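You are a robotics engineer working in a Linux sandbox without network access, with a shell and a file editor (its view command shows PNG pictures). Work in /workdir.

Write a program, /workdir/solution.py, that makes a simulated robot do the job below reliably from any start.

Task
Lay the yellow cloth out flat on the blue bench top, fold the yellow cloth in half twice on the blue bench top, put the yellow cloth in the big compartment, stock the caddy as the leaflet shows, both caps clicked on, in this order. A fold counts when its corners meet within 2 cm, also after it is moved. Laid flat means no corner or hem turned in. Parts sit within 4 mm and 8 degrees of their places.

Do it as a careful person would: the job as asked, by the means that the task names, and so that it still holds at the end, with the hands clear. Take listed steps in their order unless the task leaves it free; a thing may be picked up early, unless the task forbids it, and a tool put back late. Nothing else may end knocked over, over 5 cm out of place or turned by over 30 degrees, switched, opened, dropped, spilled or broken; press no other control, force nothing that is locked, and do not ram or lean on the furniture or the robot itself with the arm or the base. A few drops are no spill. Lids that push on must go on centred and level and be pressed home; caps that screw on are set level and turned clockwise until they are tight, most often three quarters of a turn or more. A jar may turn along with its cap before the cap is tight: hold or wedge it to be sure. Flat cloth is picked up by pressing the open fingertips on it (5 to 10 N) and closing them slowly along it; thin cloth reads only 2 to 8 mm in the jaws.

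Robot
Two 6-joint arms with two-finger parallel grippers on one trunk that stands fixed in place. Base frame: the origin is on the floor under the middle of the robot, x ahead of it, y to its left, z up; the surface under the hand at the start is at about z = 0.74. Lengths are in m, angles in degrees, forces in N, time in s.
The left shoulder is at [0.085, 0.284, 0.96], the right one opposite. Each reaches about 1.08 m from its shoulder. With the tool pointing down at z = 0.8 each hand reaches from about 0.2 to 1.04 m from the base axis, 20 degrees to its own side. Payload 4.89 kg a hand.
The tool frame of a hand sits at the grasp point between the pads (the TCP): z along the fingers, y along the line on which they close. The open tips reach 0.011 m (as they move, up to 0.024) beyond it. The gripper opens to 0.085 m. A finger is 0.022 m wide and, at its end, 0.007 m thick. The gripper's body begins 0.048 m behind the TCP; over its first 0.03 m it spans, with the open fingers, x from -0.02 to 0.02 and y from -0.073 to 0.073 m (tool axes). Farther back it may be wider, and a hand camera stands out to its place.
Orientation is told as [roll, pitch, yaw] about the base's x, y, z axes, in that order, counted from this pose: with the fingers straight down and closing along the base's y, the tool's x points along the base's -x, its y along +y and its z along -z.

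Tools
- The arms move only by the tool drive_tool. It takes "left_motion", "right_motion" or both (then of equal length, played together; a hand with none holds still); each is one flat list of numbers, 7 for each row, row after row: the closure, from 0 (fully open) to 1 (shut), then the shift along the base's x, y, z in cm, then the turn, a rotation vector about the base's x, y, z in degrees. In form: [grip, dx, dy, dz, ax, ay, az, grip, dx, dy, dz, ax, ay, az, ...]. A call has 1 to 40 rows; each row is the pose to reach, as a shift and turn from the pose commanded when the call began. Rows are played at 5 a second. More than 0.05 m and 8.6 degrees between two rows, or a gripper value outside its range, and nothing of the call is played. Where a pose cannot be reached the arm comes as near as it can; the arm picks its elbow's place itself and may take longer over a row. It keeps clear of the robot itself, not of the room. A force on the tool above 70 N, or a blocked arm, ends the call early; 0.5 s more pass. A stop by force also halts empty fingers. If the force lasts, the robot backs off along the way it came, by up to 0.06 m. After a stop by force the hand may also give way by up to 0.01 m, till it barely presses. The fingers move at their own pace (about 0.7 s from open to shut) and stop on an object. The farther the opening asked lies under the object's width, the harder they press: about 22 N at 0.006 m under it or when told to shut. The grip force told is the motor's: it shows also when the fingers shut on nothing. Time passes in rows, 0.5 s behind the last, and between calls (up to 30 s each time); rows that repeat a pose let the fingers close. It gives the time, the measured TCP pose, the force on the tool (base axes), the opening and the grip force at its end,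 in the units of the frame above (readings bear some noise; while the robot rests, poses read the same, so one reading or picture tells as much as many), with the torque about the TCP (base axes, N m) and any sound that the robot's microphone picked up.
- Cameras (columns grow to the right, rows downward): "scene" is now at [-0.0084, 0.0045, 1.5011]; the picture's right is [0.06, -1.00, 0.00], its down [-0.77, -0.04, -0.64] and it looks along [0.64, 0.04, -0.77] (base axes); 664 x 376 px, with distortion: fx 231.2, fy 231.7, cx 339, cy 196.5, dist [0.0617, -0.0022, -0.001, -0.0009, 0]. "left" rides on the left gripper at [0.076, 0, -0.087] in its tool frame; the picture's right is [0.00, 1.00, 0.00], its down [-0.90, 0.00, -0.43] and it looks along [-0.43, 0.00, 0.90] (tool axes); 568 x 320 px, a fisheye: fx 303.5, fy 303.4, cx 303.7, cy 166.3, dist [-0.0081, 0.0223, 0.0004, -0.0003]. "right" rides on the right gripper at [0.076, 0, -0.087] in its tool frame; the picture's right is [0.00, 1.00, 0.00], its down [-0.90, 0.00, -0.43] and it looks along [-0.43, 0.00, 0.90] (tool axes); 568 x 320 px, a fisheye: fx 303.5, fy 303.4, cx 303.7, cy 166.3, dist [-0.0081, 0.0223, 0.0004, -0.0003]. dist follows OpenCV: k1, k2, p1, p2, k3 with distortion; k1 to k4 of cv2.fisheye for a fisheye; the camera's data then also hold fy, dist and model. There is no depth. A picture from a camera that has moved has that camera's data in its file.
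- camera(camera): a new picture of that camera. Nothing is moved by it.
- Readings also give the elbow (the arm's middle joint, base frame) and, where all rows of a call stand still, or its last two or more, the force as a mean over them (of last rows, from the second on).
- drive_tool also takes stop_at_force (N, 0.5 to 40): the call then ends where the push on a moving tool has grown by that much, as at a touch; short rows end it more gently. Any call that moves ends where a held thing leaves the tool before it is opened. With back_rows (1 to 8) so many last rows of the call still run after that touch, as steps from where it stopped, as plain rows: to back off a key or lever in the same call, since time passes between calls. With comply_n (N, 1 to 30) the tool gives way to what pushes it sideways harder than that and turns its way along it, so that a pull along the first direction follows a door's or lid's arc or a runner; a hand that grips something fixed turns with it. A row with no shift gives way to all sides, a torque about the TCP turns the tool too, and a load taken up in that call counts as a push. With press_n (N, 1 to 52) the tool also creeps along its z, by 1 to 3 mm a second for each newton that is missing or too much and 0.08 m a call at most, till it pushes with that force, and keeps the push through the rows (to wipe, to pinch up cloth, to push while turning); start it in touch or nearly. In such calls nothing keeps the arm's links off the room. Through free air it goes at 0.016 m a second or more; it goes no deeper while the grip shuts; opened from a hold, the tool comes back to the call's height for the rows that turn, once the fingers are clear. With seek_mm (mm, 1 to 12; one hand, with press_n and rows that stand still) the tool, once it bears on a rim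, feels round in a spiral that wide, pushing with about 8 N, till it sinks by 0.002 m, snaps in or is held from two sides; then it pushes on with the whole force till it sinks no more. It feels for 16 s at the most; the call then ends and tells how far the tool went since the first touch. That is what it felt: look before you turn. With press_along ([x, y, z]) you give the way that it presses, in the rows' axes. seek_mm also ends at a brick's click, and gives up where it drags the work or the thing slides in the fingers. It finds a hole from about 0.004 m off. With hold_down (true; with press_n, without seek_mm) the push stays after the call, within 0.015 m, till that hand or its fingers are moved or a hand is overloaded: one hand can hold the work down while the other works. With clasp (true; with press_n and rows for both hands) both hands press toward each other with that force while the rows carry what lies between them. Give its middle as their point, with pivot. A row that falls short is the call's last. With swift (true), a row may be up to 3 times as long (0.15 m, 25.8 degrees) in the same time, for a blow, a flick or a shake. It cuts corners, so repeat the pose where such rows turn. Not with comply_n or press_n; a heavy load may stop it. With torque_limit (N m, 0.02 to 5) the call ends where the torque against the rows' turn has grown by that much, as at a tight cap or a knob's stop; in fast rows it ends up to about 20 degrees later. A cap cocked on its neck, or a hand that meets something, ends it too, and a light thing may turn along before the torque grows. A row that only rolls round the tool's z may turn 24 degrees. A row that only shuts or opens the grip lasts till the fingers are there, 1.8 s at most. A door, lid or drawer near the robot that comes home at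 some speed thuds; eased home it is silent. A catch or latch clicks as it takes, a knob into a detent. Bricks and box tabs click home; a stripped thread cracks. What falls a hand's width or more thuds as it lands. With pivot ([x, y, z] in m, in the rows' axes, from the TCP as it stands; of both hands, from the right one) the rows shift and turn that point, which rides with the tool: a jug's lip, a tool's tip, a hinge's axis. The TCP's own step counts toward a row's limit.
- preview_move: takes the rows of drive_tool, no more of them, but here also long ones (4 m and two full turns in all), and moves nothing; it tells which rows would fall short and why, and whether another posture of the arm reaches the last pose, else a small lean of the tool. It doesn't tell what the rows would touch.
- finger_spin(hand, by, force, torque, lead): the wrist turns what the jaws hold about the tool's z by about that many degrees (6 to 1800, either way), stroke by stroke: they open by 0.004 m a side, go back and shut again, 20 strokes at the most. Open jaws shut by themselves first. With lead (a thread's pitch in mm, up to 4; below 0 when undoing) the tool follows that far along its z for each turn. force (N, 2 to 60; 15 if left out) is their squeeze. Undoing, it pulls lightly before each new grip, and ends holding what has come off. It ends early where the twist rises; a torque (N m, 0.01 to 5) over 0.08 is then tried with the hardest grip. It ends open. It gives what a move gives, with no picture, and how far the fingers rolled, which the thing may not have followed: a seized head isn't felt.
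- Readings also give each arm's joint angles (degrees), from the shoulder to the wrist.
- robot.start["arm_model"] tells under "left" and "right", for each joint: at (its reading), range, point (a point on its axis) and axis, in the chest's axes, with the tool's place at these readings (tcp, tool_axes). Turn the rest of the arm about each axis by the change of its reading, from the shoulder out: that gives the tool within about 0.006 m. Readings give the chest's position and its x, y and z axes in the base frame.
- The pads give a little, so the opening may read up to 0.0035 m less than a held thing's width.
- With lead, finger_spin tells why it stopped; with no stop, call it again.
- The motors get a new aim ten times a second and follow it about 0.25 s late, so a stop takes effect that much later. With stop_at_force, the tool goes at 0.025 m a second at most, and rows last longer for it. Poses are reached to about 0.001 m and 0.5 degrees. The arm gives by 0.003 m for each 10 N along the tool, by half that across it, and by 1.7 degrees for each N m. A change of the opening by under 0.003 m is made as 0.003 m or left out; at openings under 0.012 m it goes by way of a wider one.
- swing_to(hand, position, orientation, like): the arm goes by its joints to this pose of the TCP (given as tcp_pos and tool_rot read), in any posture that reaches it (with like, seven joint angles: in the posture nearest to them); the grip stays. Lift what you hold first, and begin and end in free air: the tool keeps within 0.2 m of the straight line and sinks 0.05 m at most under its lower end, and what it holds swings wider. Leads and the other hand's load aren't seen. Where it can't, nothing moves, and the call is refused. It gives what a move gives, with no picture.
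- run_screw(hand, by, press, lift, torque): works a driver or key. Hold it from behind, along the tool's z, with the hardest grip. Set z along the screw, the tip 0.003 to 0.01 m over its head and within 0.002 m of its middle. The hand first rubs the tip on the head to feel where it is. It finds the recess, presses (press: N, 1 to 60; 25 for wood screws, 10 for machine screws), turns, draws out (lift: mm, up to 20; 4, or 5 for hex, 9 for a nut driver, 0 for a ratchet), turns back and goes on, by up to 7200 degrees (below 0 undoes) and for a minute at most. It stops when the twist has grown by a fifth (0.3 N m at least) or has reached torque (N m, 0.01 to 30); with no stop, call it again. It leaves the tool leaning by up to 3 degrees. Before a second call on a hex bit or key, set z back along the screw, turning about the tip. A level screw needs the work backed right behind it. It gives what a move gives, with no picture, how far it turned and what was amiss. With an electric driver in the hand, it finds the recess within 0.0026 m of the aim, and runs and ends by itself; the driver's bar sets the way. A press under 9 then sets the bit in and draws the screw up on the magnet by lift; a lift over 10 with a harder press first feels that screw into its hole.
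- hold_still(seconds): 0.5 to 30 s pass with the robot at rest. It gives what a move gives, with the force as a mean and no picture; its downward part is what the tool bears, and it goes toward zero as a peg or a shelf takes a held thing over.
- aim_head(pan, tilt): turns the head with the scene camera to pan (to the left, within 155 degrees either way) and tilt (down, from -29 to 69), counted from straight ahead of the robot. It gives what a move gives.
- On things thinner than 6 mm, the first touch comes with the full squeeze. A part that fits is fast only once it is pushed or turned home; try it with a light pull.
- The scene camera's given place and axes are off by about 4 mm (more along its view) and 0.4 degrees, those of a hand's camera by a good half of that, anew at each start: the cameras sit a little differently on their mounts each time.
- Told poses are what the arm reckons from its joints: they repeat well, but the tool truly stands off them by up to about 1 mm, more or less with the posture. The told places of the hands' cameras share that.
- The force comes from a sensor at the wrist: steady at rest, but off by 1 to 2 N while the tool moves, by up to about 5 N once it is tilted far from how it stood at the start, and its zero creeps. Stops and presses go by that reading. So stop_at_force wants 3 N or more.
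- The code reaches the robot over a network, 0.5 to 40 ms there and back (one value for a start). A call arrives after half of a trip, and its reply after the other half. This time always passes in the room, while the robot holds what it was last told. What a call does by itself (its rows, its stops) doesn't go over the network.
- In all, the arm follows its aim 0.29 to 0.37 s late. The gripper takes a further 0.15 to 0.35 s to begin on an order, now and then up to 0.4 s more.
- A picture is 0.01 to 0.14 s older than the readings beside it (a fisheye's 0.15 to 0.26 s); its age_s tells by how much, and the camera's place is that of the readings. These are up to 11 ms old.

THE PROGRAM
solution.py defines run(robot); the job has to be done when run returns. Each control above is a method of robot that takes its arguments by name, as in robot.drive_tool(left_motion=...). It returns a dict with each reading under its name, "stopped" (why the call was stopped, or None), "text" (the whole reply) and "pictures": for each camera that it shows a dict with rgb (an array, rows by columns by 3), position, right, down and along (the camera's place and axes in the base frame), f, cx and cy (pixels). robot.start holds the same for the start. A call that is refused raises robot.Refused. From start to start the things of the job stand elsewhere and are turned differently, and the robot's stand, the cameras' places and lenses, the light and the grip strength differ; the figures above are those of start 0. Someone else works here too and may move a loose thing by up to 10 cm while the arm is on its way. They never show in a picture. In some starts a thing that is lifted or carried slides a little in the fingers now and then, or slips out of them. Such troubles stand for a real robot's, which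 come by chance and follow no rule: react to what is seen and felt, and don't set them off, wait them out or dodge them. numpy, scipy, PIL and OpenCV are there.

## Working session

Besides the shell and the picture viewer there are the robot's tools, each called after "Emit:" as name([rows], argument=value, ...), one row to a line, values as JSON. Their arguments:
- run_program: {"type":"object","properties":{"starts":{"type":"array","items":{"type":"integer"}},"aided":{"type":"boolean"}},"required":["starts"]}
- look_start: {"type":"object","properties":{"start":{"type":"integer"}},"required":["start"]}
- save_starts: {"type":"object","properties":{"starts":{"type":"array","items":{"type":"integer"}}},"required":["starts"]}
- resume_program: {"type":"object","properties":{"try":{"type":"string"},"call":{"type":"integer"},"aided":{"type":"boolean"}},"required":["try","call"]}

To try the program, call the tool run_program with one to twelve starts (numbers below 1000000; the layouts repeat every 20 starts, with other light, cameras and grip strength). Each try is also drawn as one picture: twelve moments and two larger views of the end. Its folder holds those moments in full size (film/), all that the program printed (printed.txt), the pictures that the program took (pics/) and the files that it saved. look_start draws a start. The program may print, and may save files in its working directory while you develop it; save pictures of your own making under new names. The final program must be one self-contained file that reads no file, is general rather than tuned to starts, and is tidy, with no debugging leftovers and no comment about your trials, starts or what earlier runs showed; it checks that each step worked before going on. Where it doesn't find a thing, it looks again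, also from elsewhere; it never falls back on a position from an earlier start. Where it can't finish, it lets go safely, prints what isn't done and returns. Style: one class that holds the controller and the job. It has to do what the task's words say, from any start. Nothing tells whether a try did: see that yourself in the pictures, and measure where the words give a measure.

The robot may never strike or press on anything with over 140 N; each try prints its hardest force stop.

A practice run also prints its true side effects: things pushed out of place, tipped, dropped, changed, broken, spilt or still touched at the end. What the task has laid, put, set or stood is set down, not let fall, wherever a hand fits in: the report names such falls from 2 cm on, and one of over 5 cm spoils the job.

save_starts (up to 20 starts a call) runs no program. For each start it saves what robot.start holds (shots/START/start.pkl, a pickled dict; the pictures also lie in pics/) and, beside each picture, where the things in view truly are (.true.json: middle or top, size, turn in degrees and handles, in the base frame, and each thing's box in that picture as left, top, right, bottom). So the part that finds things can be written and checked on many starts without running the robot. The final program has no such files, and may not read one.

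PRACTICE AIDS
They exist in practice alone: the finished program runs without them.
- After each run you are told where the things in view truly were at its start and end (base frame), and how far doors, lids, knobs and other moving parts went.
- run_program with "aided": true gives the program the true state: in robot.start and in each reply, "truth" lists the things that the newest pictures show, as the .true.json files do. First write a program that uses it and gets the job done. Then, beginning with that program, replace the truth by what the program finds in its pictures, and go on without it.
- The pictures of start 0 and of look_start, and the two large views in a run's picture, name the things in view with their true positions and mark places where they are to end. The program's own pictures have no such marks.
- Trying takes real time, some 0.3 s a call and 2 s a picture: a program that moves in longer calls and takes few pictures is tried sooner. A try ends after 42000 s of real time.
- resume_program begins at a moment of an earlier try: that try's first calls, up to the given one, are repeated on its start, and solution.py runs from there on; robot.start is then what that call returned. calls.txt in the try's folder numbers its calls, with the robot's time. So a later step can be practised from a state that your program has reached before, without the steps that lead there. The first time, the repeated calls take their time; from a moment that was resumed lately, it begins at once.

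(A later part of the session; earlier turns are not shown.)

```bash
cd /workdir && cat src/10_geom.py src/20_clothvis.py src/40_motion.py src/80_job.py
```

```text
# ---------------------------------------------------------------- geometry

def unit(v):
    v = np.asarray(v, float)
    return v / (np.linalg.norm(v, axis=-1, keepdims=True) + 1e-12)


def dist(a, b):
    return float(np.linalg.norm(np.asarray(a, float) - b))


def xyz(xy, z):
    return np.array([xy[0], xy[1], z], float)


def heading(v):
    return math.degrees(math.atan2(v[1], v[0]))


def way(degrees):
    return np.array([math.cos(math.radians(degrees)), math.sin(math.radians(degrees))])


def across(v):
    """The plane vector v turned a quarter to the left."""
    return np.array([-v[1], v[0]])


def wrap(degrees, period=360.0):
    return (degrees + period / 2) % period - period / 2


def placed(frame, local):
    """Points given in a frame (x, y, yaw), in the base's axes."""
    local = np.asarray(local, float)
    return frame[:2] + local[..., :1] * way(frame[2]) + local[..., 1:2] * way(frame[2] + 90)


def seen_from(frame, points):
    """Points of the base's plane in a frame's own axes."""
    return (np.asarray(points)[..., :2] - frame[:2]) @ np.array([way(frame[2]), way(frame[2] + 90)]).T


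def yawed(degrees):
    return Rotation.from_euler("z", degrees, degrees=True)


def pitched(degrees):
    return Rotation.from_euler("y", degrees, degrees=True)


def yaw_of(rot):
    return wrap(heading(rot.apply([0, 1, 0])) - 90)


def rectangle(half, step=0.004):
    """Points round a rectangle about the origin."""
    corners = np.array([(1, 1), (-1, 1), (-1, -1), (1, -1), (1, 1)]) * half
    return np.vstack([np.linspace(a, b, round(dist(a, b) / step), endpoint=False) for a, b in zip(corners, corners[1:])])


def at_height(points, z):
    return np.insert(np.asarray(points, float), 2, z, -1)


def leaned(rot, toward, degrees):
    """rot, tipped so that the fingers point by so many degrees toward a direction in the plane."""
    axis = np.cross(-UP, xyz(unit(toward[:2]), 0))
    return Rotation.from_rotvec(axis * degrees, degrees=True) * rot


def closure(opening):
    return float(np.clip(1 - opening / FULL_OPENING, 0, 1))


def tip_reach(opening):
    """How far the fingertips reach beyond the TCP; they swing on an arc as they open."""
    return 0.0245 - 0.057 + math.sqrt(0.057 ** 2 - (opening / 2 - 0.0055) ** 2)


def hand_boxes(opening):
    """Boxes (low corner, high corner) that cover a hand that points down, from its TCP."""
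    half, tip = opening / 2, -tip_reach(opening)
    boxes = [(0.011, half + 0.008, 0.0, 0.005), (0.011, half + 0.016, 0.005, 0.035), (0.02, half + 0.028, 0.035, 0.048),
             (0.02, min(half + 0.045, 0.073), 0.048, 0.062), (0.02, 0.073, 0.062, 0.098), (0.045, 0.073, 0.098, 0.13),
             (0.05, 0.05, 0.13, 0.33)]
    camera = (-0.105, -0.03, 0.061), (-0.04, 0.03, 0.125)
    return np.array([((-x, -y, tip + low), (x, y, tip + high)) for x, y, low, high in boxes] + [camera])


def hand_points(pos, rot, opening, count=2):
    shares = np.array(list(itertools.product(np.linspace(0, 1, count), repeat=3)))
    return pos + rot.apply(np.vstack([low + shares * (high - low) for low, high in hand_boxes(opening)]))


def hand_clearance(points, pos, rot, opening):
    """How far a hand keeps from some points."""
    local, boxes = rot.inv().apply(points - pos)[:, None], hand_boxes(opening)
    return float(np.linalg.norm(np.maximum(np.maximum(boxes[:, 0] - local, local - boxes[:, 1]), 0), axis=-1).min())


def arm_heading(hand, wrist):
    """The direction of the plane in which the arm stands when its wrist is at this place."""
    wrist = wrist - ARM_BASE[hand]
    aside = math.asin(WRIST_ASIDE / max(np.hypot(*wrist[:2]), WRIST_ASIDE))
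    return heading(wrist) + SIDE[hand] * math.degrees(aside)


def arm_slack(hand, pos, rot):
    """How far the arm is from being stretched out, or from meeting the body, with the tool at this pose."""
    fingers = rot.apply(-UP)
    wrist = pos - TOOL_LENGTH * fingers
    normal = xyz(way(arm_heading(hand, wrist) + 90), 0)
    joint = wrist + SIDE[hand] * WRIST_ASIDE * normal - WRIST_LINK * unit(np.cross(fingers, normal))
    return min(ARM_LENGTH - dist(joint, ARM_BASE[hand]), dist(wrist[:2], ARM_BASE[hand][:2]) - 0.29 + 0.22 * (pos[2] - 0.78))


def within_reach(hand, pos, rot, toward=None, slack=0.015):
    """rot, leaned away from the arm's base (or toward a direction) or back as little as the reach needs."""
    if toward is None:
        toward = pos - ARM_BASE[hand] if dist(pos[:2], ARM_BASE[hand][:2]) > 0.55 else way(180)
    best = -np.inf, rot
    for degrees in range(0, 60, 2):
        turn = leaned(rot, toward, degrees)
        best = max(best, (arm_slack(hand, pos, turn), turn), key=lambda choice: choice[0])
        if best[0] >= slack:
            break
    return best[1]


def tips_at(hand, tip, rot):
    """The pose that has the shut fingertips at a place, leaning as far as the reach needs."""
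    rot = within_reach(hand, tip + TIP * rot.apply(UP), rot, slack=0.02)
    return tip + TIP * rot.apply(UP), rot


# ---------------------------------------------------------------- cameras

def finger_shadow(view, pos, rot, opening):
    """The pixels that a hand's own fingers hide."""
    shadow = np.zeros(view.rgb.shape[:2], np.uint8)
    half, tip = opening / 2, -tip_reach(opening)
    pieces = ([(0.011, half, half + 0.0075, tip), (0.011, half, half + 0.012, tip + 0.036)],
              [(0.013, half + 0.002, half + 0.022, tip + 0.035), (0.018, half, half + 0.04, tip + 0.06)])
    for side, piece in itertools.product((1, -1), pieces):
        points = [(x, side * y, z) for wide, *ys, z in piece for x in (-wide, wide) for y in ys]
        cv2.fillConvexPoly(shadow, cv2.convexHull(np.int32(project(view, pos + rot.apply(points)).round())), 1)
    return grown(shadow, 2)


def make_view(picture):
    u, _, vt = np.linalg.svd(np.array([picture["right"], picture["down"], picture["along"]], float))
    return SimpleNamespace(
        rgb=np.asarray(picture["rgb"], np.float32), origin=np.array(picture["position"], float),
        axes=u @ vt, focal=np.array([picture["f"], picture.get("fy", picture["f"])], float),
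        centre=np.array([picture["cx"], picture["cy"]], float),
        dist=np.r_[np.array(picture.get("dist", []), float), np.zeros(5)][:5],
        fisheye=picture.get("model") == "fisheye", valid=np.ones(np.shape(picture["rgb"])[:2], np.float32))


def project(view, points):
    x, y, z = np.moveaxis((np.asarray(points, float) - view.origin) @ view.axes.T, -1, 0)
    k = view.dist
    if view.fisheye:
        r = np.hypot(x, y) + 1e-12
        angle = np.arctan2(r, z)
        scale = angle * np.polyval([k[3], k[2], k[1], k[0], 1], angle ** 2) / r
        u, v = x * scale, y * scale
    else:
        x, y = x / np.maximum(z, 1e-3), y / np.maximum(z, 1e-3)
        r2 = np.minimum(x * x + y * y, 9.0)
        scale = np.polyval([k[4], k[1], k[0], 1], r2)
        u = x * scale + 2 * k[2] * x * y + k[3] * (r2 + 2 * x * x)
        v = y * scale + 2 * k[3] * x * y + k[2] * (r2 + 2 * y * y)
    return np.stack([u, v], -1) * view.focal + view.centre


def trimmed(view, trim):
    """The view with its camera shifted and turned a little, in the camera's own axes."""
    return SimpleNamespace(**{**vars(view), "origin": view.origin + trim[:3] @ view.axes,
                              "axes": Rotation.from_rotvec(trim[3:]).as_matrix() @ view.axes})


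def read_picture(image, uv, outside=0.0):
    """The values of a picture, or of a map of its size, at a row or a table of pixels."""
    values = cv2.remap(image, np.float32(uv).reshape(-1, uv.shape[-2], 2), None, cv2.INTER_LINEAR, borderValue=outside)
    return values.reshape(uv.shape[:-1] + image.shape[2:])


def make_grid(centre, half, step):
    """A map of a level plane: rows run along x, columns along y."""
    half = np.broadcast_to(np.asarray(half, float), 2)
    shape = tuple(int(n) for n in np.round(2 * half / step))
    corner = np.asarray(centre[:2], float) - half + step / 2
    return SimpleNamespace(corner=corner, step=step, shape=shape,
                           xy=corner + step * np.moveaxis(np.indices(shape), 0, -1))


def read_map(grid, image, xy, outside=0.0):
    cells = (np.asarray(xy, float) - grid.corner) / grid.step
    values = ndimage.map_coordinates(np.asarray(image, np.float32), cells.reshape(-1, 2).T, order=1, cval=outside)
    return values.reshape(cells.shape[:-1])


def from_above(view, grid, z=BENCH_Z):
    """The picture redrawn on a level plane; black where the camera doesn't see it."""
    return read_picture(view.rgb, project(view, at_height(grid.xy, z)))


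def blobs(mask, least=1):
    """The connected parts of a mask, largest first."""
    labels, count = ndimage.label(mask)
    sizes = np.bincount(labels.ravel(), minlength=count + 1)[1:]
    return [labels == k + 1 for k in np.argsort(-sizes) if sizes[k] >= least]


def disc(radius):
    radius = int(round(radius))
    return cv2.getStructuringElement(cv2.MORPH_ELLIPSE, (2 * radius + 1, 2 * radius + 1))


def grown(mask, radius):
    return cv2.dilate(mask.astype(np.uint8), disc(radius)) > 0


def shrunk(mask, radius):
    return cv2.erode(mask.astype(np.uint8), disc(radius)) > 0


# ---------------------------------------------------------------- seeing the cloth

def yellowness(rgb):
    """Above 0 on yellow, about 0 on grey and below 0 on blue, whatever the brightness."""
    r, g, b = np.moveaxis(rgb, -1, 0)
    return (np.minimum(r, g) - b) / (r + g + b + 30)


def is_bench(rgb):
    r, g, b = np.moveaxis(rgb, -1, 0)
    return ((b - r) / (r + g + b + 30) > 0.055) & (g > r) & (b > 25)


def cloth_mask(rgb, step):
    """The cloth in a picture from above with cells of this size."""
    smooth = cv2.GaussianBlur(rgb, (0, 0), max(0.5, 0.0008 / step))
    yellow = yellowness(smooth)
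    hue = smooth[..., 1] / (smooth[..., 0] + 1)
    parts = [m for m in blobs((yellow > 0.17) & (hue > 0.55), 0.0006 / step ** 2) if np.median(hue[m]) > 0.62]
    if not parts:
        return np.zeros(yellow.shape, bool)
    main = max(parts, key=lambda m: m.sum() * min(np.median(hue[m]) - 0.6, 0.1))
    near = grown(main, max(1, 0.003 / step))
    return ndimage.binary_fill_holes(main | (near & (yellow > 0.09)))


def outline(grid, mask):
    """The mask's outer edge, anticlockwise, with a point every millimetre."""
    found = cv2.findContours(mask.astype(np.uint8), cv2.RETR_EXTERNAL, cv2.CHAIN_APPROX_NONE)[0]
    edge = max(found, key=len)[:, 0, ::-1] * grid.step + grid.corner
    edge = ndimage.gaussian_filter1d(edge, 1.0, axis=0, mode="wrap")
    if np.sum(edge[:, 0] * np.roll(edge[:, 1], -1) - edge[:, 1] * np.roll(edge[:, 0], -1)) < 0:
        edge = edge[::-1]
    edge = np.vstack([edge, edge[:1]])
    run = np.r_[0, np.cumsum(np.linalg.norm(np.diff(edge, axis=0), axis=1))]
    marks = np.arange(0, run[-1], 0.001)
    return np.stack([np.interp(marks, run, edge[:, k]) for k in range(2)], -1)


def fit_line(points):
    """A line through the points: a point on it, its direction (first to last) and the worst miss."""
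    middle = points.mean(0)
    direction = np.linalg.eigh((points - middle).T @ (points - middle))[1][:, 1]
    direction = direction * np.sign(direction @ (points[-1] - points[0]) + 1e-12)
    return middle, direction, float(np.abs((points - middle) @ across(direction)).max())


def crossing(p, u, q, v):
    return p + u * ((q - p) @ across(v)) / (u @ across(v) + 1e-12)


def outline_corners(edge, bare):
    """The pointed places of an outline. bare(points) tells where the cloth is seen to end."""
    count, span = len(edge), 10
    back, forth = unit(np.roll(edge, span, 0) - edge), unit(np.roll(edge, -span, 0) - edge)
    angle = np.degrees(np.arctan2(forth[:, 0] * back[:, 1] - forth[:, 1] * back[:, 0], (back * forth).sum(1))) % 360
    outside = edge + 0.005 * unit((np.roll(edge, -2, 0) - np.roll(edge, 2, 0)) @ [[0, -1], [1, 0]])
    free = bare(outside) > 0.5
    corners = []
    for i in np.flatnonzero((angle < 140) & (angle <= ndimage.minimum_filter1d(angle, 17, mode="wrap"))):
        if free[(i + np.arange(-9, 10)) % count].mean() < 0.75:
            continue
        arms = []
        for side in (1, -1):
            points = edge[(i + side * np.arange(3, min(320, count // 2))) % count]
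            length = 9
            while length + 3 < len(points) and fit_line(points[:length + 3])[2] < 0.001 + 0.012 * length / 1000:
                length += 3
            arms.append((*fit_line(points[:min(length, 24)])[:2], (length + 3) / 1000))
        (p, u, long_u), (q, v, long_v) = arms
        opening = math.degrees(math.atan2(across(u) @ v, u @ v)) % 360
        tip = crossing(p, u, q, v) if 25 < opening < 155 else edge[i]
        blunt = float(np.linalg.norm(edge[(i + np.arange(-6, 7)) % count] - tip, axis=1).min())
        corners.append(SimpleNamespace(
            at=tip if blunt < 0.004 else edge[i], inward=unit(u + v), sides=(u, v), angle=opening, blunt=blunt,
            lengths=(long_u, long_v), height=None))
    return corners


def picture_corners(view, grid):
    """The cloth's mask, where there is none for sure, and its outline's corners, as one picture shows them."""
    mask = cloth_mask(from_above(view, grid), grid.step)
    bare = (read_picture(view.valid, project(view, at_height(grid.xy, BENCH_Z))) > 0.9) & ~mask
    return mask, bare, outline_corners(outline(grid, mask), lambda p: read_map(grid, bare, p)) if mask.any() else []


def sight_lines_meet(first, p, second, q):
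    """Where the lines from two cameras to points of the bench come closest, and how close."""
    u, v = unit(xyz(p, BENCH_Z) - first.origin), unit(xyz(q, BENCH_Z) - second.origin)
    s, t = np.linalg.lstsq(np.stack([u, -v], 1), second.origin - first.origin, rcond=None)[0]
    a, b = first.origin + s * u, second.origin + t * v
    return (a + b) / 2, dist(a, b)


def see_cloth(views, centre):
    """The cloth's footprint and pointed places, with their heights, from two pictures."""
    grid = make_grid(centre, 0.3, 0.001)
    (mask_a, bare_a, corners_a), (mask_b, bare_b, corners_b) = (picture_corners(v, grid) for v in views)
    parts = blobs((mask_a | mask_b) & ~bare_a & ~bare_b, 1500)
    if not parts:
        return None
    pairs = []
    for a, b in itertools.product(corners_a, corners_b):
        point, miss = sight_lines_meet(views[0], a.at, views[1], b.at)
        height = point[2] - BENCH_Z
        if miss < 0.004 and -0.008 < height < 0.06 and a.inward @ b.inward > 0.75:
            pairs.append((miss + 0.05 * abs(height), a, b, point))
    corners, used = [], set()
    for _, a, b, point in sorted(pairs, key=lambda pair: pair[0]):
        if id(a) not in used and id(b) not in used:
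            used |= {id(a), id(b)}
            corners.append(SimpleNamespace(at=point[:2], inward=unit(a.inward + b.inward),
                                           odds=true_corner_odds(a, b, point[2] - BENCH_Z)))
    mask, edge = parts[0], outline(grid, parts[0])
    centre = grid.xy[mask].mean(0)
    for angle in range(0, 360, 30):
        tip = edge[np.argmax(edge @ way(angle))]
        if all(dist(tip, corner.at) > 0.03 for corner in corners):
            near = grid.xy[mask & (np.linalg.norm(grid.xy - tip, axis=-1) < 0.03)]
            corners.append(SimpleNamespace(at=tip, inward=unit(near.mean(0) - tip), odds=0.0))
    return SimpleNamespace(grid=grid, mask=mask, edge=edge, corners=corners, centre=centre, quad=fit_quad(edge),
                           spread=mask.sum() * (grid.step / CLOTH) ** 2)


def true_corner_odds(first, second, height):
    """Near 1 for a pointed place that two pictures show like one of the cloth's own corners, free and flat."""
    angle, blunt = (first.angle + second.angle) / 2, (first.blunt + second.blunt) / 2
    square = math.exp(-((angle - 90) / 22) ** 2 - ((first.angle - second.angle) / 25) ** 2)
    low = 1 / (1 + (max(height - 0.004, 0) / 0.014) ** 2)
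    sharp = 1 / (1 + (max(blunt - 0.002, 0) / 0.0015) ** 2)
    roomy = min(1.0, 0.4 + np.maximum(first.lengths, second.lengths).min() / 0.04)
    return square * low * sharp * roomy


def fit_quad(edge):
    """Four straight sides for an outline: their corners, anticlockwise, and how far the outline strays from them."""
    corners = cv2.boxPoints(cv2.minAreaRect(np.float32(1000 * edge))).astype(float) / 1000
    if across(corners[1] - corners[0]) @ (corners[2] - corners[1]) < 0:
        corners = corners[::-1]
    for _ in range(2):
        lines = []
        for a, b in zip(corners, np.roll(corners, -1, 0)):
            along, inward = seen_from(np.r_[a, heading(b - a)], edge).T
            points = edge[(np.abs(along / dist(a, b) - 0.5) < 0.4) & (np.abs(inward) < 0.03)]
            if len(points) < 0.5 * dist(a, b) / 0.001:
                return None
            lines.append(fit_line(points))
        corners = np.array([crossing(*before[:2], *line[:2]) for before, line in zip(lines[-1:] + lines, lines)])
    return SimpleNamespace(corners=corners, sides=np.linalg.norm(np.roll(corners, -1, 0) - corners, axis=1),
                           wavy=max(line[2] for line in lines),
                           blunt=max(np.linalg.norm(edge - corner, axis=1).min() for corner in corners))


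def corners_from(cloth, facing):
    """The corners of the cloth's outline, anticlockwise, beginning with the side that faces a direction."""
    corners = cloth.quad.corners
    return np.roll(corners, -np.argmax(unit(np.roll(corners, -1, 0) - corners) @ across(facing)), 0)


def unevenness(cloth):
    """How far the cloth is from lying flat, with no corner or hem turned in; under 1 it does."""
    quad = cloth.quad
    if quad is None:
        return np.inf
    return max(quad.blunt / 0.0055, quad.wavy / 0.005, np.ptp(quad.sides) / 0.009, (CLOTH - quad.sides.min()) / 0.012)


def has_sides(cloth, short, long):
    """Tells if the cloth's outline is a rectangle of these sides, as nearly as corners that meet leave it."""
    quad = cloth.quad
    if quad is None or quad.wavy > 0.009:
        return False
    excess = np.sort(quad.sides) - [short, short, long, long]
    return -0.03 < excess.min() and excess.max() < 0.016


def is_halved(cloth):
    return has_sides(cloth, CLOTH / 2, CLOTH)


def is_quartered(cloth):
    return has_sides(cloth, CLOTH / 2, CLOTH / 2)


def runs_along(cloth, a, b):
    """The share of the straight line between two places that follows the cloth's outline."""
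    line = np.linspace(a, b, 20)
    return float((np.linalg.norm(line[:, None] - cloth.edge[::3], axis=-1).min(1) < 0.009).mean())


def has_moved(cloth, view, spot):
    """Tells if a picture shows the cloth's outline near a spot elsewhere than it was."""
    grid = make_grid(spot, 0.08, 0.002)
    top, was = from_above(view, grid, BENCH_Z + 0.003), read_map(cloth.grid, cloth.mask, grid.xy) > 0.5
    return bool(shrunk(np.where(was, is_bench(top), yellowness(top) > 0.17), 3).sum() > 25)


class CaddyJob:
    """The controller of both arms and the job that they do."""

    def __init__(self, robot):
        self.robot = robot
        self.reading = robot.start
        self.pos, self.rot = {}, {}
        self.grip = {hand: closure(self.gap(hand)) if self.gap(hand) > 0.01 else 1.0 for hand in HANDS}
        for hand in HANDS:
            self.adopt_measured_pose(hand)
        self.clicks = 0
        self.trim = {hand: np.zeros(6) for hand in HANDS}
        self.white = None
        self.caddy = self.tray = None
        self.parts, self.stocked = {}, set()
        self.free_grid = make_grid((0.7, 0.0), (0.55, 0.8), 0.004)
        self.free = np.zeros(self.free_grid.shape, bool)
        self.zone = self.bench_edge = self.cloth_at = None
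        self.laid_toward = np.zeros(2)

    # ------------------------------------------------------------ readings

    def gap(self, hand):
        return self.reading[hand + "_finger_gap"]

    def force(self, hand):
        return np.array(self.reading[hand + "_wrist_force"], float)

    def measured(self, hand):
        return (np.array(self.reading[hand + "_tcp_pos"], float),
                Rotation.from_euler("xyz", self.reading[hand + "_tool_rot"], degrees=True))

    def adopt_measured_pose(self, hand):
        """Take the commanded pose from the readings, allowing for how the arm gives under a push."""
        pos, self.rot[hand] = self.measured(hand)
        force, fingers = self.force(hand), self.rot[hand].apply(-UP)
        give = 0.00015 * (force + fingers * (force @ fingers))
        self.pos[hand] = pos - give if np.linalg.norm(force) > 2.5 else pos

    def look(self, camera):
        view = make_view(self.robot.camera(camera=camera)["pictures"][camera])
        if camera in HANDS:
            view = trimmed(view, self.trim[camera])
            view.valid = np.float32(~finger_shadow(view, *self.measured(camera), self.gap(camera)))
        if self.zone is None:
            top = cv2.GaussianBlur(from_above(view, self.free_grid), (0, 0), 0.6)
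            self.free |= is_bench(top) | grown(cloth_mask(top, self.free_grid.step), 2)
        return view

    # ------------------------------------------------------------ moving

    def drive(self, rows, **options):
        """Play rows of (closure, position, rotation) for one or both hands; tells if all were played."""
        count = max(map(len, rows.values()))
        for first in range(0, count, 40):
            motions = {}
            for hand, poses in rows.items():
                poses = (poses + poses[-1:] * count)[first:min(first + 40, count)]
                motions[hand + "_motion"] = [
                    float(number) for grip, pos, rot in poses
                    for number in (grip, *(100 * (pos - self.pos[hand])),
                                   *(rot * self.rot[hand].inv()).as_rotvec(degrees=True))]
                self.grip[hand], self.pos[hand], self.rot[hand] = poses[-1]
            self.reading = self.robot.drive_tool(**motions, **options)
            self.clicks += any(sound in str(self.reading.get("heard")) for sound in ("snap", "click"))
            cut_short = bool(self.reading["stopped"])
            for hand in rows:
                pos, rot = self.measured(hand)
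                off, turned = dist(pos, self.pos[hand]), math.degrees((rot * self.rot[hand].inv()).magnitude())
                loaded = np.linalg.norm(self.force(hand)) > 2.5
                cut_short |= "press_n" not in options and (off > 0.008 + 0.01 * loaded or turned > 4)
                cut_short |= "approached as far as" in self.reading["text"]
                if cut_short or "press_n" in options or (not loaded and (off > 0.0015 or turned > 0.8)):
                    self.adopt_measured_pose(hand)
            if cut_short:
                for hand in rows:
                    self.adopt_measured_pose(hand)
                return False
        return True

    def rows_through(self, stations, step=0.04):
        """Rows that lead the hands together through stations, each {hand: (position, rotation, closure)}."""
        now = {hand: (self.pos[hand], self.rot[hand], self.grip[hand]) for hand in set().union(*stations)}
        rows = {hand: [] for hand in now}
        for station in stations:
            goal = {hand: tuple(old if new is None else new
                                for old, new in itertools.zip_longest(now[hand], station.get(hand, ())))
                    for hand in now}
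            turn = {hand: (goal[hand][1] * now[hand][1].inv()).as_rotvec(degrees=True) for hand in now}
            count = max(math.ceil(max(dist(goal[hand][0], now[hand][0]) / step, np.linalg.norm(turn[hand]) / 8, 0.5))
                        for hand in now)
            for hand, share in itertools.product(now, np.arange(1, count + 1) / count):
                rows[hand].append((goal[hand][2], now[hand][0] + share * (goal[hand][0] - now[hand][0]),
                                   Rotation.from_rotvec(share * turn[hand], degrees=True) * now[hand][1]))
            now = goal
        return rows

    def follow(self, *stations, step=0.04, **options):
        """Lead the hands through stations; tells if they got to the last one."""
        return self.drive(self.rows_through(stations, step), **options)

    def move(self, hand, pos=None, rot=None, grip=None, **options):
        return self.follow({hand: (pos, rot, grip)}, **options)

    def press(self, hands, force, rows, **options):
        """Push straight down with a force for so many rows."""
        return self.drive({hand: [(self.grip[hand], self.pos[hand], self.rot[hand])] * rows for hand in hands},
                          press_n=force, press_along=[0, 0, -1], **options)

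    def route(self, goals, height):
        """Stations that take the hands up to a safe height, across and down to {hand: (position, rotation, closure)}."""
        stations = [{} for _ in range(4)]
        for hand, (pos, rot, *grip) in goals.items():
            ends = [(xyz(p, max(p[2], height)), r) for p, r in ((self.pos[hand], self.rot[hand]), (pos, rot))]
            yaws = [wrap(yaw_of(r) - arm_heading(hand, p)) + arm_heading(hand, p) for p, r in ends]
            leans = [(yawed(-yaw) * r).as_rotvec() for yaw, (_, r) in zip(yaws, ends)]
            for station, share in zip(stations, np.linspace(0, 1, 4)):
                place, yaw, lean = ((1 - share) * a + share * b for a, b in ((ends[0][0], ends[1][0]), yaws, leans))
                turn = within_reach(hand, place, yawed(yaw) * Rotation.from_rotvec(lean))
                station[hand] = (place, turn, *grip) if share else (place, turn)
        return stations + [goals, goals]

    def draw_back(self, hand, height):
        """Bring a hand a little toward its own shoulder, away from the other one and from the end of its reach."""
        home = xyz(ARM_BASE[hand][:2] + [0.4, 0.0], max(self.pos[hand][2], height))
        self.move(hand, self.pos[hand] + 0.02 * UP + 0.02 * unit(home - self.pos[hand]))
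        self.move(hand, xyz(self.pos[hand], home[2]))
        self.move(hand, self.pos[hand] + min(0.15, dist(home, self.pos[hand])) * unit(home - self.pos[hand]))

    def travel(self, goals, height):
        """Take the hands to their goals over a safe height; where they are held up, draw back and try again."""
        if self.follow(*self.route(goals, height)):
            return True
        for hand in HANDS:
            self.draw_back(hand, height)
        return all(self.follow(*self.route({hand: goal}, height)) for hand, goal in goals.items())

    # ------------------------------------------------------------ the job

    def park(self, *hands):
        self.travel({hand: (xyz((0.42, 0.6 * SIDE[hand]), 1.05), yawed(0), 0.0) for hand in hands}, 0.95)

    def get_ready(self):
        """Find the things of the job and calibrate the hands' cameras; tells if the caddy was measured."""
        self.cloth_at = self.search_cloth()
        if not any(self.find_caddy() and self.calibrate("left") for _ in range(3)):
            return False
        self.find_parts(list(PARTS))
        self.park("left")
        self.calibrate("right")
        return True

    def stock_caddy(self):
        """Stock the caddy in the leaflet's order; gives the names of the parts that didn't get to their places."""
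        self.park("right")
        self.find_caddy()
        self.find_parts(list(PARTS))
        missing = [name for name in PARTS if not self.stock(name)]
        return missing

    def run(self):
        undone = ["finding the caddy, and all that follows"]
        try:
            if self.get_ready():
                undone = ["folding and stowing the cloth", "stocking the caddy"]
                if self.put_cloth_away():
                    undone.pop(0)
                undone[-1:] = ["stocking the " + name for name in self.stock_caddy()]
            self.park(*HANDS)
        except self.robot.Refused as refusal:
            print("A call was refused:", refusal)
        print("Not done: " + "; ".join(undone) if undone else "The job is done.")
```

```bash
cd /workdir && cat dev/tail.py dev/common.py dev/x19.py dev/x21.py dev/x22.py dev/fv.py dev/sv.py dev/off.py dev/rs.sh build.sh; ls; ls runs 2>/dev/null | tail -20; nproc; free -g
```

```text
# ================= DEV ONLY =================
import os, time, sys, pickle, traceback
START = int(os.getcwd().split('start')[-1]) if 'start' in os.getcwd() else 0
LOG = open('log.txt', 'w', buffering=1) if 'runs' in os.getcwd() else sys.stdout
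def log(*a): print(*a, file=LOG)
def f3(v, n=3): return '[' + ' '.join(f'{x:.{n}f}' for x in np.ravel(v)) + ']'
class Proxy:
    def __init__(s, r):
        s.r = r; s.start = r.start; s.Refused = r.Refused; s.n = 0; s.truth = {}; s.keep(r.start); s.t0 = time.time(); s.npic = 0; s.last = None; s.lc = ''; s.show = True
    def keep(s, rep):
        for t in rep.get('truth', []) or []: s.truth[t['name']] = t
    def cloth(s):
        t = s.truth.get('yellow cloth')
        if not t: return ''
        c = np.array(t['own_corners']); c[:, 2] -= 0.74
        return 'cloth ' + ''.join(f3(x * 1000, 0) for x in c) + f" open {t['lies_open']} top {1000*(t['top_z']-.74):.0f}"
    def __getattr__(s, name):
        def call(**kw):
            rep = getattr(s.r, name)(**kw); s.n += 1; s.keep(rep)
            who = sys._getframe(1); names = []
            while who:
                if who.f_code.co_name not in ('drive', 'follow', 'move', 'run', '<module>', 'look', '<listcomp>', '<genexpr>', 'exp', 'g', 'travel', 'carry') and 'solution' in who.f_code.co_filename: names.append(who.f_code.co_name)
                who = who.f_back
            tag = '<'.join(names[:2])
            if name == 'camera':
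                s.npic += 1
                pickle.dump(dict(pic=rep['pictures'][kw['camera']], cam=kw['camera'], truth=dict(s.truth), tag=tag, reading=getattr(s,'last',None)), open(f'p{s.n:03d}.pkl', 'wb'))
                log(f'#{s.n} camera {kw["camera"]} {tag}')
            elif 't' in rep:
                s.last = {k: v for k, v in rep.items() if k not in ('pictures', 'truth', 'text')}
                hs = [h for h in HANDS if h + '_motion' in kw or kw.get('hand') == h] or list(HANDS)
                extra = [f'{k}: {str(v)[:110]}' for k, v in rep.items() if k not in s.start and k not in ('truth', 'pictures') and 'joints allow' not in k and 'mean force' not in k]
                log(f'#{s.n} t{rep["t"]} {tag}', *[f'{h[0].upper()}{f3(rep[h+"_tcp_pos"],4)}{f3(rep[h+"_tool_rot"],0)} F{f3(rep[h+"_wrist_force"],1)} g{1000*rep[h+"_finger_gap"]:.1f}/{rep[h+"_grasp_force"]:.0f}' for h in hs],
                    ('STOP ' + rep['stopped'][:90]) if rep['stopped'] else '', *extra)
                c = s.cloth()
                if c != getattr(s, 'lc', '') and getattr(s,'show',True): log('      ', c)
                s.lc = c
            return rep
        return call
def run(robot):
    p = Proxy(robot); job = CaddyJob(p)
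    try: exp(job, p)
    except Exception: log(traceback.format_exc()); print(traceback.format_exc()[-90:])
    log('wall', round(time.time() - p.t0))
RUN = int(os.path.basename(os.getcwd())[:3]) if 'runs' in os.getcwd() else 0
def corners(p): return np.array(p.truth['yellow cloth']['own_corners'])
def pinch2(j, G, opening, press=7, slow=0, h=0.83):
    j.travel({k:(xyz(at,BENCH_Z+TIP+0.015),yawed(y),closure(opening)) for k,(at,y) in G.items()},h)
    j.follow({k:(xyz(at,BENCH_Z+TIP+0.003-0.011*(opening/0.085)**2.5),) for k,(at,y) in G.items()},step=0.005)
    seq=[opening,opening]+(list(np.arange(opening-slow,0.0135,-slow)) if slow else [])+[0,0]
    j.drive({k:[(closure(o),j.pos[k],j.rot[k]) for o in seq] for k in G},press_n=press)
TN={'tube cap':'swab tube cap'}
def st(p,n):
    t=p.truth.get(TN.get(n,n))
    return f"{n}: {f3(np.array(t['centre'])*1000,0)} z{t['foot_top_z']} tilt {t['tilt']}" if t else n+' ?'
def spy(name, fmt=lambda r: ''):
    f=globals()[name]
    def g(*a,**k):
        t0=time.process_time(); r=f(*a,**k); log('   ..',name,fmt(r),'%.1fs'%(time.process_time()-t0)); return r
    globals()[name]=g
def spym(j,name,fmt=str):
    f=getattr(j,name)
    def g(*a,**k):
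        r=f(*a,**k); log('  >',name,*[x for x in a if isinstance(x,str)],'->',fmt(r)); return r
    setattr(j,name,g)
def spread(p):
    if 'yellow cloth' not in p.truth: return ''
    C=corners(p); D=np.linalg.norm(C[:,None]-C[None],axis=-1); return f3(D[np.triu_indices(4,1)]*1000,0)+' z'+f3((C[:,2]-.74)*1000,0)+' open %.2f'%p.truth['yellow cloth']['lies_open']
def near(p,q):
    if 'yellow cloth' not in p.truth: return f3(q*1000,0)
    d=np.linalg.norm(corners(p)[:,:2]-q,axis=1); return 'c%d+%.0f'%(d.argmin(),d.min()*1000)
def watch(j,p):
    def sv(c):
        if c is None: return None
        q=c.quad
        return '%.2f '%c.spread+('' if q is None else f3(q.sides*1000,0)+' wavy %.1f blunt %.1f u %.2f '%(q.wavy*1000,q.blunt*1000,unevenness(c)))+'| '+spread(p)
    spym(j,'survey_cloth',sv)
    spym(j,'choose_pair',lambda r:r and ' '.join(near(p,g[0])+'(%.0f)'%yaw_of(r[1][h]) for h,g in r[0].items())+(' whole' if r[3] else '')+(' far' if r[2][0]>0 else ' near'))
    spym(j,'pinch',lambda r:f'{r} {j.gap("left")*1000:.1f} {j.gap("right")*1000:.1f}')
    spym(j,'pull_taut',lambda r:'%.3f'%dist(j.tip_of('left'),j.tip_of('right')))
    spym(j,'lay_down',lambda r:f'{r} {j.gap("left")*1000:.1f} {j.gap("right")*1000:.1f}')
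    spym(j,'choose_zone',lambda r:f3(j.zone)+' edge %.3f'%j.bench_edge)
    for n in ('shake_out','fold_once','fold_again','stow','lower_in','in_place','click_on','put_back','find_parts','carry_over','calibrate','find_caddy'): spym(j,n)
    for n in ('pick_up','take_aim'): spym(j,n,lambda r:None if r is None else f3(r*1000,1))
    spy('fit_caddy',lambda r:f3(r[0],4)+f3(r[1]*1000,1)+'%.2f'%r[2]); spy('has_moved',str)
    f0=j.iron_hem
    def iron(fw):
        C=corners(p); o=[]
        for h in HANDS:
            t=j.tip_of(h)[:2]; c=C[np.linalg.norm(C[:,:2]-t,axis=1).argmin()]; o.append(f3([(c[:2]-t)@fw*1000,(c[1]-t[1])*SIDE[h]*1000,(c[2]-.74)*1000],0))
        log('  > released',*o,spread(p)); return f0(fw)
    j.iron_hem=iron
def restore(j,run):
    L=open(f'/workdir/runs/{run}/log.txt').read().split('\n'); import re
    fits=[[np.array(x.split(),float) for x in re.findall(r'\[([^\]]*)\]',l)] for l in L if '.. fit_caddy' in l]
    j.caddy=fits[1][0]; j.trim={'left':fits[1][1]/1000,'right':fits[2][1]/1000}
    j.zone=np.array([l for l in L if 'choose_zone' in l][0].split('[')[1].split(']')[0].split(),float); j.free[:]=True; j.bench_edge=p_edge(run)
def cs(p): return ''.join(f3((c-[0,0,.74])*1000,0) for c in corners(p))
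def p_edge(run): return pickle.load(open(f'/workdir/runs/{run}/p034.pkl','rb'))['truth']['blue bench top']['top'][0]-0.392
def tips(j): return ' tips '+''.join(f3(j.tip_of(h)*1000-[0,0,740],0) for h in HANDS)
def mx(p): return ' max %.0f'%(1000*np.linalg.norm(corners(p)[:,None]-corners(p),axis=-1).max())
def watch2(j,p):
    spym(j,'take_by_hem',lambda r:f'RES {r} {j.gap("left")*1e3:.1f} {j.gap("right")*1e3:.1f} '+cs(p)+tips(j))
    lg=j.let_go
    def let_go(*a):
        if p.truth['yellow cloth']['lies_open']<.4 and spread(p) and len(a)>2: log('RES held',cs(p),mx(p),tips(j))
        return lg(*a)
    j.let_go=let_go
def exp(j, p):
    global LAYS; LAYS=9; p.show=False; watch(j,p); old=j.lay_down
    def lay(e,r,f,path,*a):
        if path in (LAY_OVER_EDGE,LAY_OVER_RIM): log('   hang',cs(p))
        return old(e,r,f,path,*a)
    j.lay_down=lay; wo=j.work_on
    def work(c,step,*a):
        if unevenness(c)<3: log('RES flat',spread(p))
        r=wo(c,step,*a); log('RES',r is not None,cs(p),'max %.0f'%(1000*np.linalg.norm(corners(p)[:,None]-corners(p),axis=-1).max()))
        if r is None: raise SystemError('fold bad')
        return r
    j.work_on=work; sk=j.stock
    def stock(n):
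        r=sk(n); log('RES',r,st(p,n)); return r
    j.stock=stock
    if START%20 not in (17,2,9): j.stock_caddy=lambda:[]
    j.run()
LAY_AND_DOUBLE=((0.38,0.29,0),(0.38,0.05,30),(0.325,0.018,30),(0.18,0.015,0),(0,0.015,0))
DOUBLE=((0.06,0.085,0),(0.124,0.108,0),(0.186,0.075,0),(0.24,0.014,0))
IN=((0.115,0.16,0),(0.115,0.118,0),(0.095,0.09,0),(0.05,0.045,0),(0.012,0.014,0),(0,0.011,0))
def take(j,p,cloth,side,lean,force,w=0.04,beyond=.006):
    a,b,b2,a2=np.roll(cloth.quad.corners,-side,0); out=unit(a+b-a2-b2); line=-across(out); mid=(a2+b2)/2
    if line@[1,1]<0: a,b,line=b,a,-line
    along,aside=(cloth.edge-mid)@out,(cloth.edge-mid)@line
    tracks={h:(c-mid)@line-SIDE[h]*.016 for h,c in zip(HANDS,(a,b))}
    length=max(along[np.abs(aside-t)<.012].max() for t in tracks.values())
    G={h:(mid+t*line+out*(length+beyond-w/2),out,w) for h,t in tracks.items()}
    rots=j.pinch_turns(G,wrap(90-heading(line))); B=corners(p)
    ok=j.pinch(G,{h:leaned(rots[h],-out,lean) for h in HANDS},force,None,pinned=True)
    log('RES take',ok,'len %.3f'%length,'gap %.1f %.1f'%(j.gap('left')*1e3,j.gap('right')*1e3),cs(p),tips(j)); return ok
def tips(j): return ' tips '+''.join(f3(j.tip_of(h)*1000-[0,0,740],0) for h in HANDS)
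def mx(p): return ' max %.0f'%(1000*np.linalg.norm(corners(p)[:,None]-corners(p),axis=-1).max())
def exp(j, p):
    p.show=False; restore(j,'028_start%d'%START); watch(j,p)
    j.cloth_at=corners(p).mean(0)[:2]+[.07,0],CLOTH
    c=j.survey_cloth(); S=lambda c:np.roll(c.quad.corners,-1,0)-c.quad.corners
    log('RES start',cs(p))
    if not take(j,p,c,np.argmin(S(c)[:,0]),4,7): return
    end=np.array([j.bench_edge+.325,j.zone[1]])
    ok,rots=j.swing_cloth(end-[.2,0],90,BENCH_Z+.29); ends=j.pair_ends(end,90)
    log('RES hang',cs(p),tips(j))
    j.lay_down(ends,rots,way(0),LAY_AND_DOUBLE); log('RES dragged',cs(p),tips(j))
    j.lay_down(ends,rots,way(0),DOUBLE); log('RES doubled',cs(p),tips(j))
    j.let_go(HANDS,.03,(-.012,0)); log('RES released',cs(p),mx(p))
    j.cloth_at=end-[.19,0],.2
    for fw in (-1,1):
        c=j.survey_cloth()
        if not take(j,p,c,np.argmax(fw*S(c)[:,1]),6,8,.044,.007): return
        end=j.zone+[fw*.04,0]; ok,rots=j.swing_cloth(end-[fw*.115,0],90,BENCH_Z+.2); log('RES hang',cs(p),tips(j))
        j.lay_down(j.pair_ends(end,90),rots,way(90-90*fw),IN); log('RES laid',cs(p),mx(p))
        j.let_go(HANDS,.024); log('RES carried',fw,cs(p),mx(p)); j.cloth_at=j.zone,.2
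    j.survey_cloth()
def exp(j, p):
    global HEM_OPENING,HEM_BITE
    p.show=False; restore(j,'028_start%d'%START); watch(j,p); watch2(j,p)
    j.cloth_at=corners(p).mean(0)[:2]+[.07,.07],.2
    c=j.survey_cloth()
    if RUN==35: HEM_OPENING,HEM_BITE=.033,.028
    j.stow(c); log('RES stowed',cs(p),mx(p)); j.survey_cloth()
# fv.py RUNGLOB... : survey pictures after each RES with true corners
exec(open('/workdir/dev/off.py').read())
rows=[]; S=int(os.environ.get('S',230)); H=float(os.environ.get('H',0.115))
for d in sorted(sum([glob.glob(f'/workdir/runs/{a}*') for a in sys.argv[1:]],[])):
    run=os.path.basename(d); last=None; row=[]
    for l in open(d+'/log.txt'):
        if 'camera right' in l and 'view_cloth' in l: last=int(l.split()[0][1:])
        if '> survey_cloth' in l and last:
            v=load(run,last); t=v.truth['yellow cloth']; last0=last; last=None
            if t['lies_open']>0.4 or 'RES flat' not in open(d+'/log.txt').read().split(f'#{last0} ')[0] and run[:3] in os.environ.get('FULL',''): continue
            C=np.array(t['own_corners']); g=make_grid(t['centre'][:2],H,2*H/S); im=bgr(from_above(v,g,C[:,2].mean())[::-1,::-1]); px=lambda p:tuple(int(x) for x in (np.array(g.shape)-1-(np.array(p[:2])-g.corner)/g.step)[::-1])
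            for k,p in enumerate(C): cv2.putText(im,str(k),px(p),0,0.4,(0,0,255),1); cv2.circle(im,px(p),1,(0,0,255),-1)
            cv2.putText(im,f'{run[:3]}/{run[9:]} #{last0} {1000*np.linalg.norm(C[:,None]-C[None],axis=-1).max():.0f}',(2,12),0,0.45,(255,255,255),1); row.append(im)
    rows+=row
n=int(os.environ.get('N',6)); rows+=[rows[0]*0]*(-len(rows)%n)
cv2.imwrite('/workdir/tmp/a.png',np.vstack([np.hstack(rows[i:i+n]) for i in range(0,len(rows),n)]))
# sv.py RUNPREFIX [maxcols] [starts...] : montage of survey pictures, one row a start
exec(open('/workdir/dev/off.py').read())
pre=sys.argv[1]; M=int(sys.argv[2]) if len(sys.argv)>2 else 8; rows=[]; S=int(os.environ.get('S',190))
for d in sorted(glob.glob(f'/workdir/runs/{pre}_*')):
    run=os.path.basename(d)
    if len(sys.argv)>3 and run.split('start')[1] not in sys.argv[3:]: continue
    L=open(d+'/log.txt').read().split('\n'); row=[]; last=None
    for l in L:
        if 'camera right' in l and 'view_cloth' in l: last=int(l.split()[0][1:])
        if '> survey_cloth' in l and last:
            v=load(run,last); m=cloth_mask(from_above(v,make_grid(v.origin,0.45,0.004)),0.004); P=make_grid(v.origin,0.45,0.004).xy[m]
            cen=(P.min(0)+P.max(0))/2 if len(P) else v.origin; half=0.21
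            g=make_grid(cen,half,2*half/S); im=bgr(from_above(v,g)[::-1,::-1]); px=lambda p:tuple(int(x) for x in (np.array(g.shape)-1-(np.array(p[:2])-g.corner)/g.step)[::-1])
            t=v.truth.get('yellow cloth')
            for k,p in enumerate(t['own_corners'] if t else []): cv2.putText(im,str(k),px(p),0,0.4,(0,0,255),1); cv2.circle(im,px(p),2,(0,0,255),-1)
            cv2.putText(im,run[9:]+f' #{last}',(2,12),0,0.45,(255,255,255),1); row.append(im); last=None
    if row: row=row[:M]; rows.append(np.hstack(row+[row[0]*0]*(M-len(row))))
cv2.imwrite('/workdir/tmp/a.png',np.vstack(rows))
import sys,glob,pickle,os,importlib.util,numpy as np,cv2
sys.path.insert(0,'/workdir/dev')
from mont import mont
src=''.join(open(f).read() for f in sorted(glob.glob('/workdir/src/*.py')))
exec(compile(src,'src','exec'))
def load(run,n):
    d=pickle.load(open(f'/workdir/runs/{run}/p{n:03d}.pkl','rb')); v=make_view(d['pic']); v.truth=d['truth']; v.reading=d['reading']; v.tag=d['tag']; v.cam=d['cam']; return v
def nums(run): return [int(os.path.basename(f)[1:-4]) for f in sorted(glob.glob(f'/workdir/runs/{run}/p[0-9]*.pkl'))]
def bgr(a): return np.ascontiguousarray(np.clip(a,0,255).astype(np.uint8)[...,::-1])
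def f3(v,n=3): return '['+' '.join(f'{x:.{n}f}' for x in np.ravel(v))+']'
TN={'tube cap':'swab tube cap'}
def true_pose(v,name):
    t=v.truth.get(TN.get(name,name))
    if t is None or t['tilt']>5: return None
    return xyz(t['centre'],t['foot_top_z'][0]),UP
RUNS18=sorted(os.path.basename(d) for d in glob.glob('/workdir/runs/018_*'))
SPOTS=np.array([(0.1,0.03),(0.1,0.0),(0.1,0.06),(0.1,-0.025),(0.06,-0.035),(0.14,-0.035),(0.06,0.028),(0.14,0.028)])
_W={}
def prep(run,n):
    if run not in _W:
        V=[load(run,k) for k in ((2,4,6,8) if run<'019' else [n for n in nums(run)[:14] if 'calibrate' in load(run,n).tag and load(run,n).cam=='left'])]
        f,trim,_=fit_caddy(V,spot_caddy(V[1],(0.62,0.15),0.3),list(HOLES),0.008,True)
        _W[run]=(f,trim,np.median([[np.median(read_picture(v.rgb[...,k],project(trimmed(v,trim),np.insert(placed(f,SPOTS),2,INSERT_TOP,1)))) for k in range(3)] for v in V],0))
    f,trim,white=_W[run]; v=trimmed(load(run,n),trim); r=v.reading
    v.pos,v.rot,v.gap=np.array(r['left_tcp_pos']),Rotation.from_euler('xyz',r['left_tool_rot'],degrees=True),r['left_finger_gap']
    v.valid=np.float32(~finger_shadow(v,v.pos,v.rot,v.gap))
    return study(v,white)
#!/bin/sh
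# summary of runs: rs.sh 020 [pattern]
for r in /workdir/runs/$1_*; do echo "== $(basename $r)"; grep -E "${2:-RES|  > |wall|Error|STOP}" $r/log.txt | grep -v -E "(carry_over|in_place|lower_in|click_on|calibrate [a-z]*|find_caddy|find_parts) .*True|pull_taut.*STOP" | sed 's/  > //; s/survey_cloth ->/S/; s/choose_pair ->/P/' | cut -c1-${3:-125}; done
#!/bin/sh
cd /workdir
cat src/*.py > solution.py
[ -n "$1" ] && cat dev/tail.py dev/common.py "$1" >> solution.py
python3 -m py_compile solution.py && echo built $(wc -l < solution.py) lines; date
__pycache__
build.sh
dev
pics
runs
shots
solution.py
src
start0
tmp
026_start43
027_start43
028_start60
028_start61
028_start64
028_start65
028_start66
028_start68
028_start72
028_start73
028_start75
028_start76
028_start77
028_start79
029_start64
030_start64
031_start64
032_start64
033_start64
034_start64
2
               total        used        free      shared  buff/cache   available
Mem:               3           0           3           0           0           3
Swap:              0           0           0
```

```bash
cd /workdir && S=300 N=4 python3 dev/fv.py 030 034 && dev/rs.sh 030 'RES' 220 && dev/rs.sh 034 'RES' 220
```

```text
== 030_start64
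RES start [412 -463 2][413 -164 4][410 -163 2][410 -459 1]
RES take True len 0.300 gap 7.2 4.0 [410 -459 3][416 -195 27][410 -196 25][409 -456 1]  tips [542 -195 24][427 -195 28]
RES hang [469 -383 20][461 -383 290][462 -386 287][443 -377 18]  tips [463 -256 290][463 -372 290]
RES dragged [405 -387 1][662 -383 14][662 -386 11][403 -385 5]  tips [663 -256 15][663 -372 15]
RES doubled [406 -388 1][421 -383 13][422 -386 10][404 -385 6]  tips [423 -256 14][423 -372 14]
RES released [406 -388 1][407 -385 9][406 -384 7][404 -386 2]  max 9
RES take True len 0.143 gap 5.6 5.6 [437 -383 22][436 -385 36][438 -381 33][436 -380 32]  tips [436 -257 28][440 -373 26]
RES hang [617 -383 196][616 -384 210][618 -380 207][616 -379 206]  tips [619 -256 200][619 -372 200]
RES laid [502 -383 6][501 -384 20][502 -380 18][501 -379 17]  max 14
RES carried -1 [479 -385 1][471 -382 17][467 -377 12][479 -378 3]  max 18
RES take True len 0.143 gap 11.6 10.8 [469 -391 1][464 -383 16][460 -380 11][470 -384 6]  tips [593 -265 23][578 -387 26]
RES hang [477 -383 69][472 -376 84][444 -285 37][472 -296 37]  tips [469 -252 200][469 -376 200]
RES laid [478 -397 7][465 -376 1][462 -290 1][479 -302 1]  max 108
RES carried 1 [478 -397 7][466 -377 1][462 -290 1][479 -301 1]  max 108
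== 034_start64
take_by_hem -> RES True 6.8 3.6 [404 -383 7][435 -381 38][437 -383 40][436 -380 31] tips [432 -258 28][436 -372 27]
RES held [603 53 27][564 86 31][565 84 33][565 87 23]  max 51  tips [577 209 19][566 95 19]
RES stowed [603 53 27][541 85 18][538 92 14][550 89 13]  max 77
```

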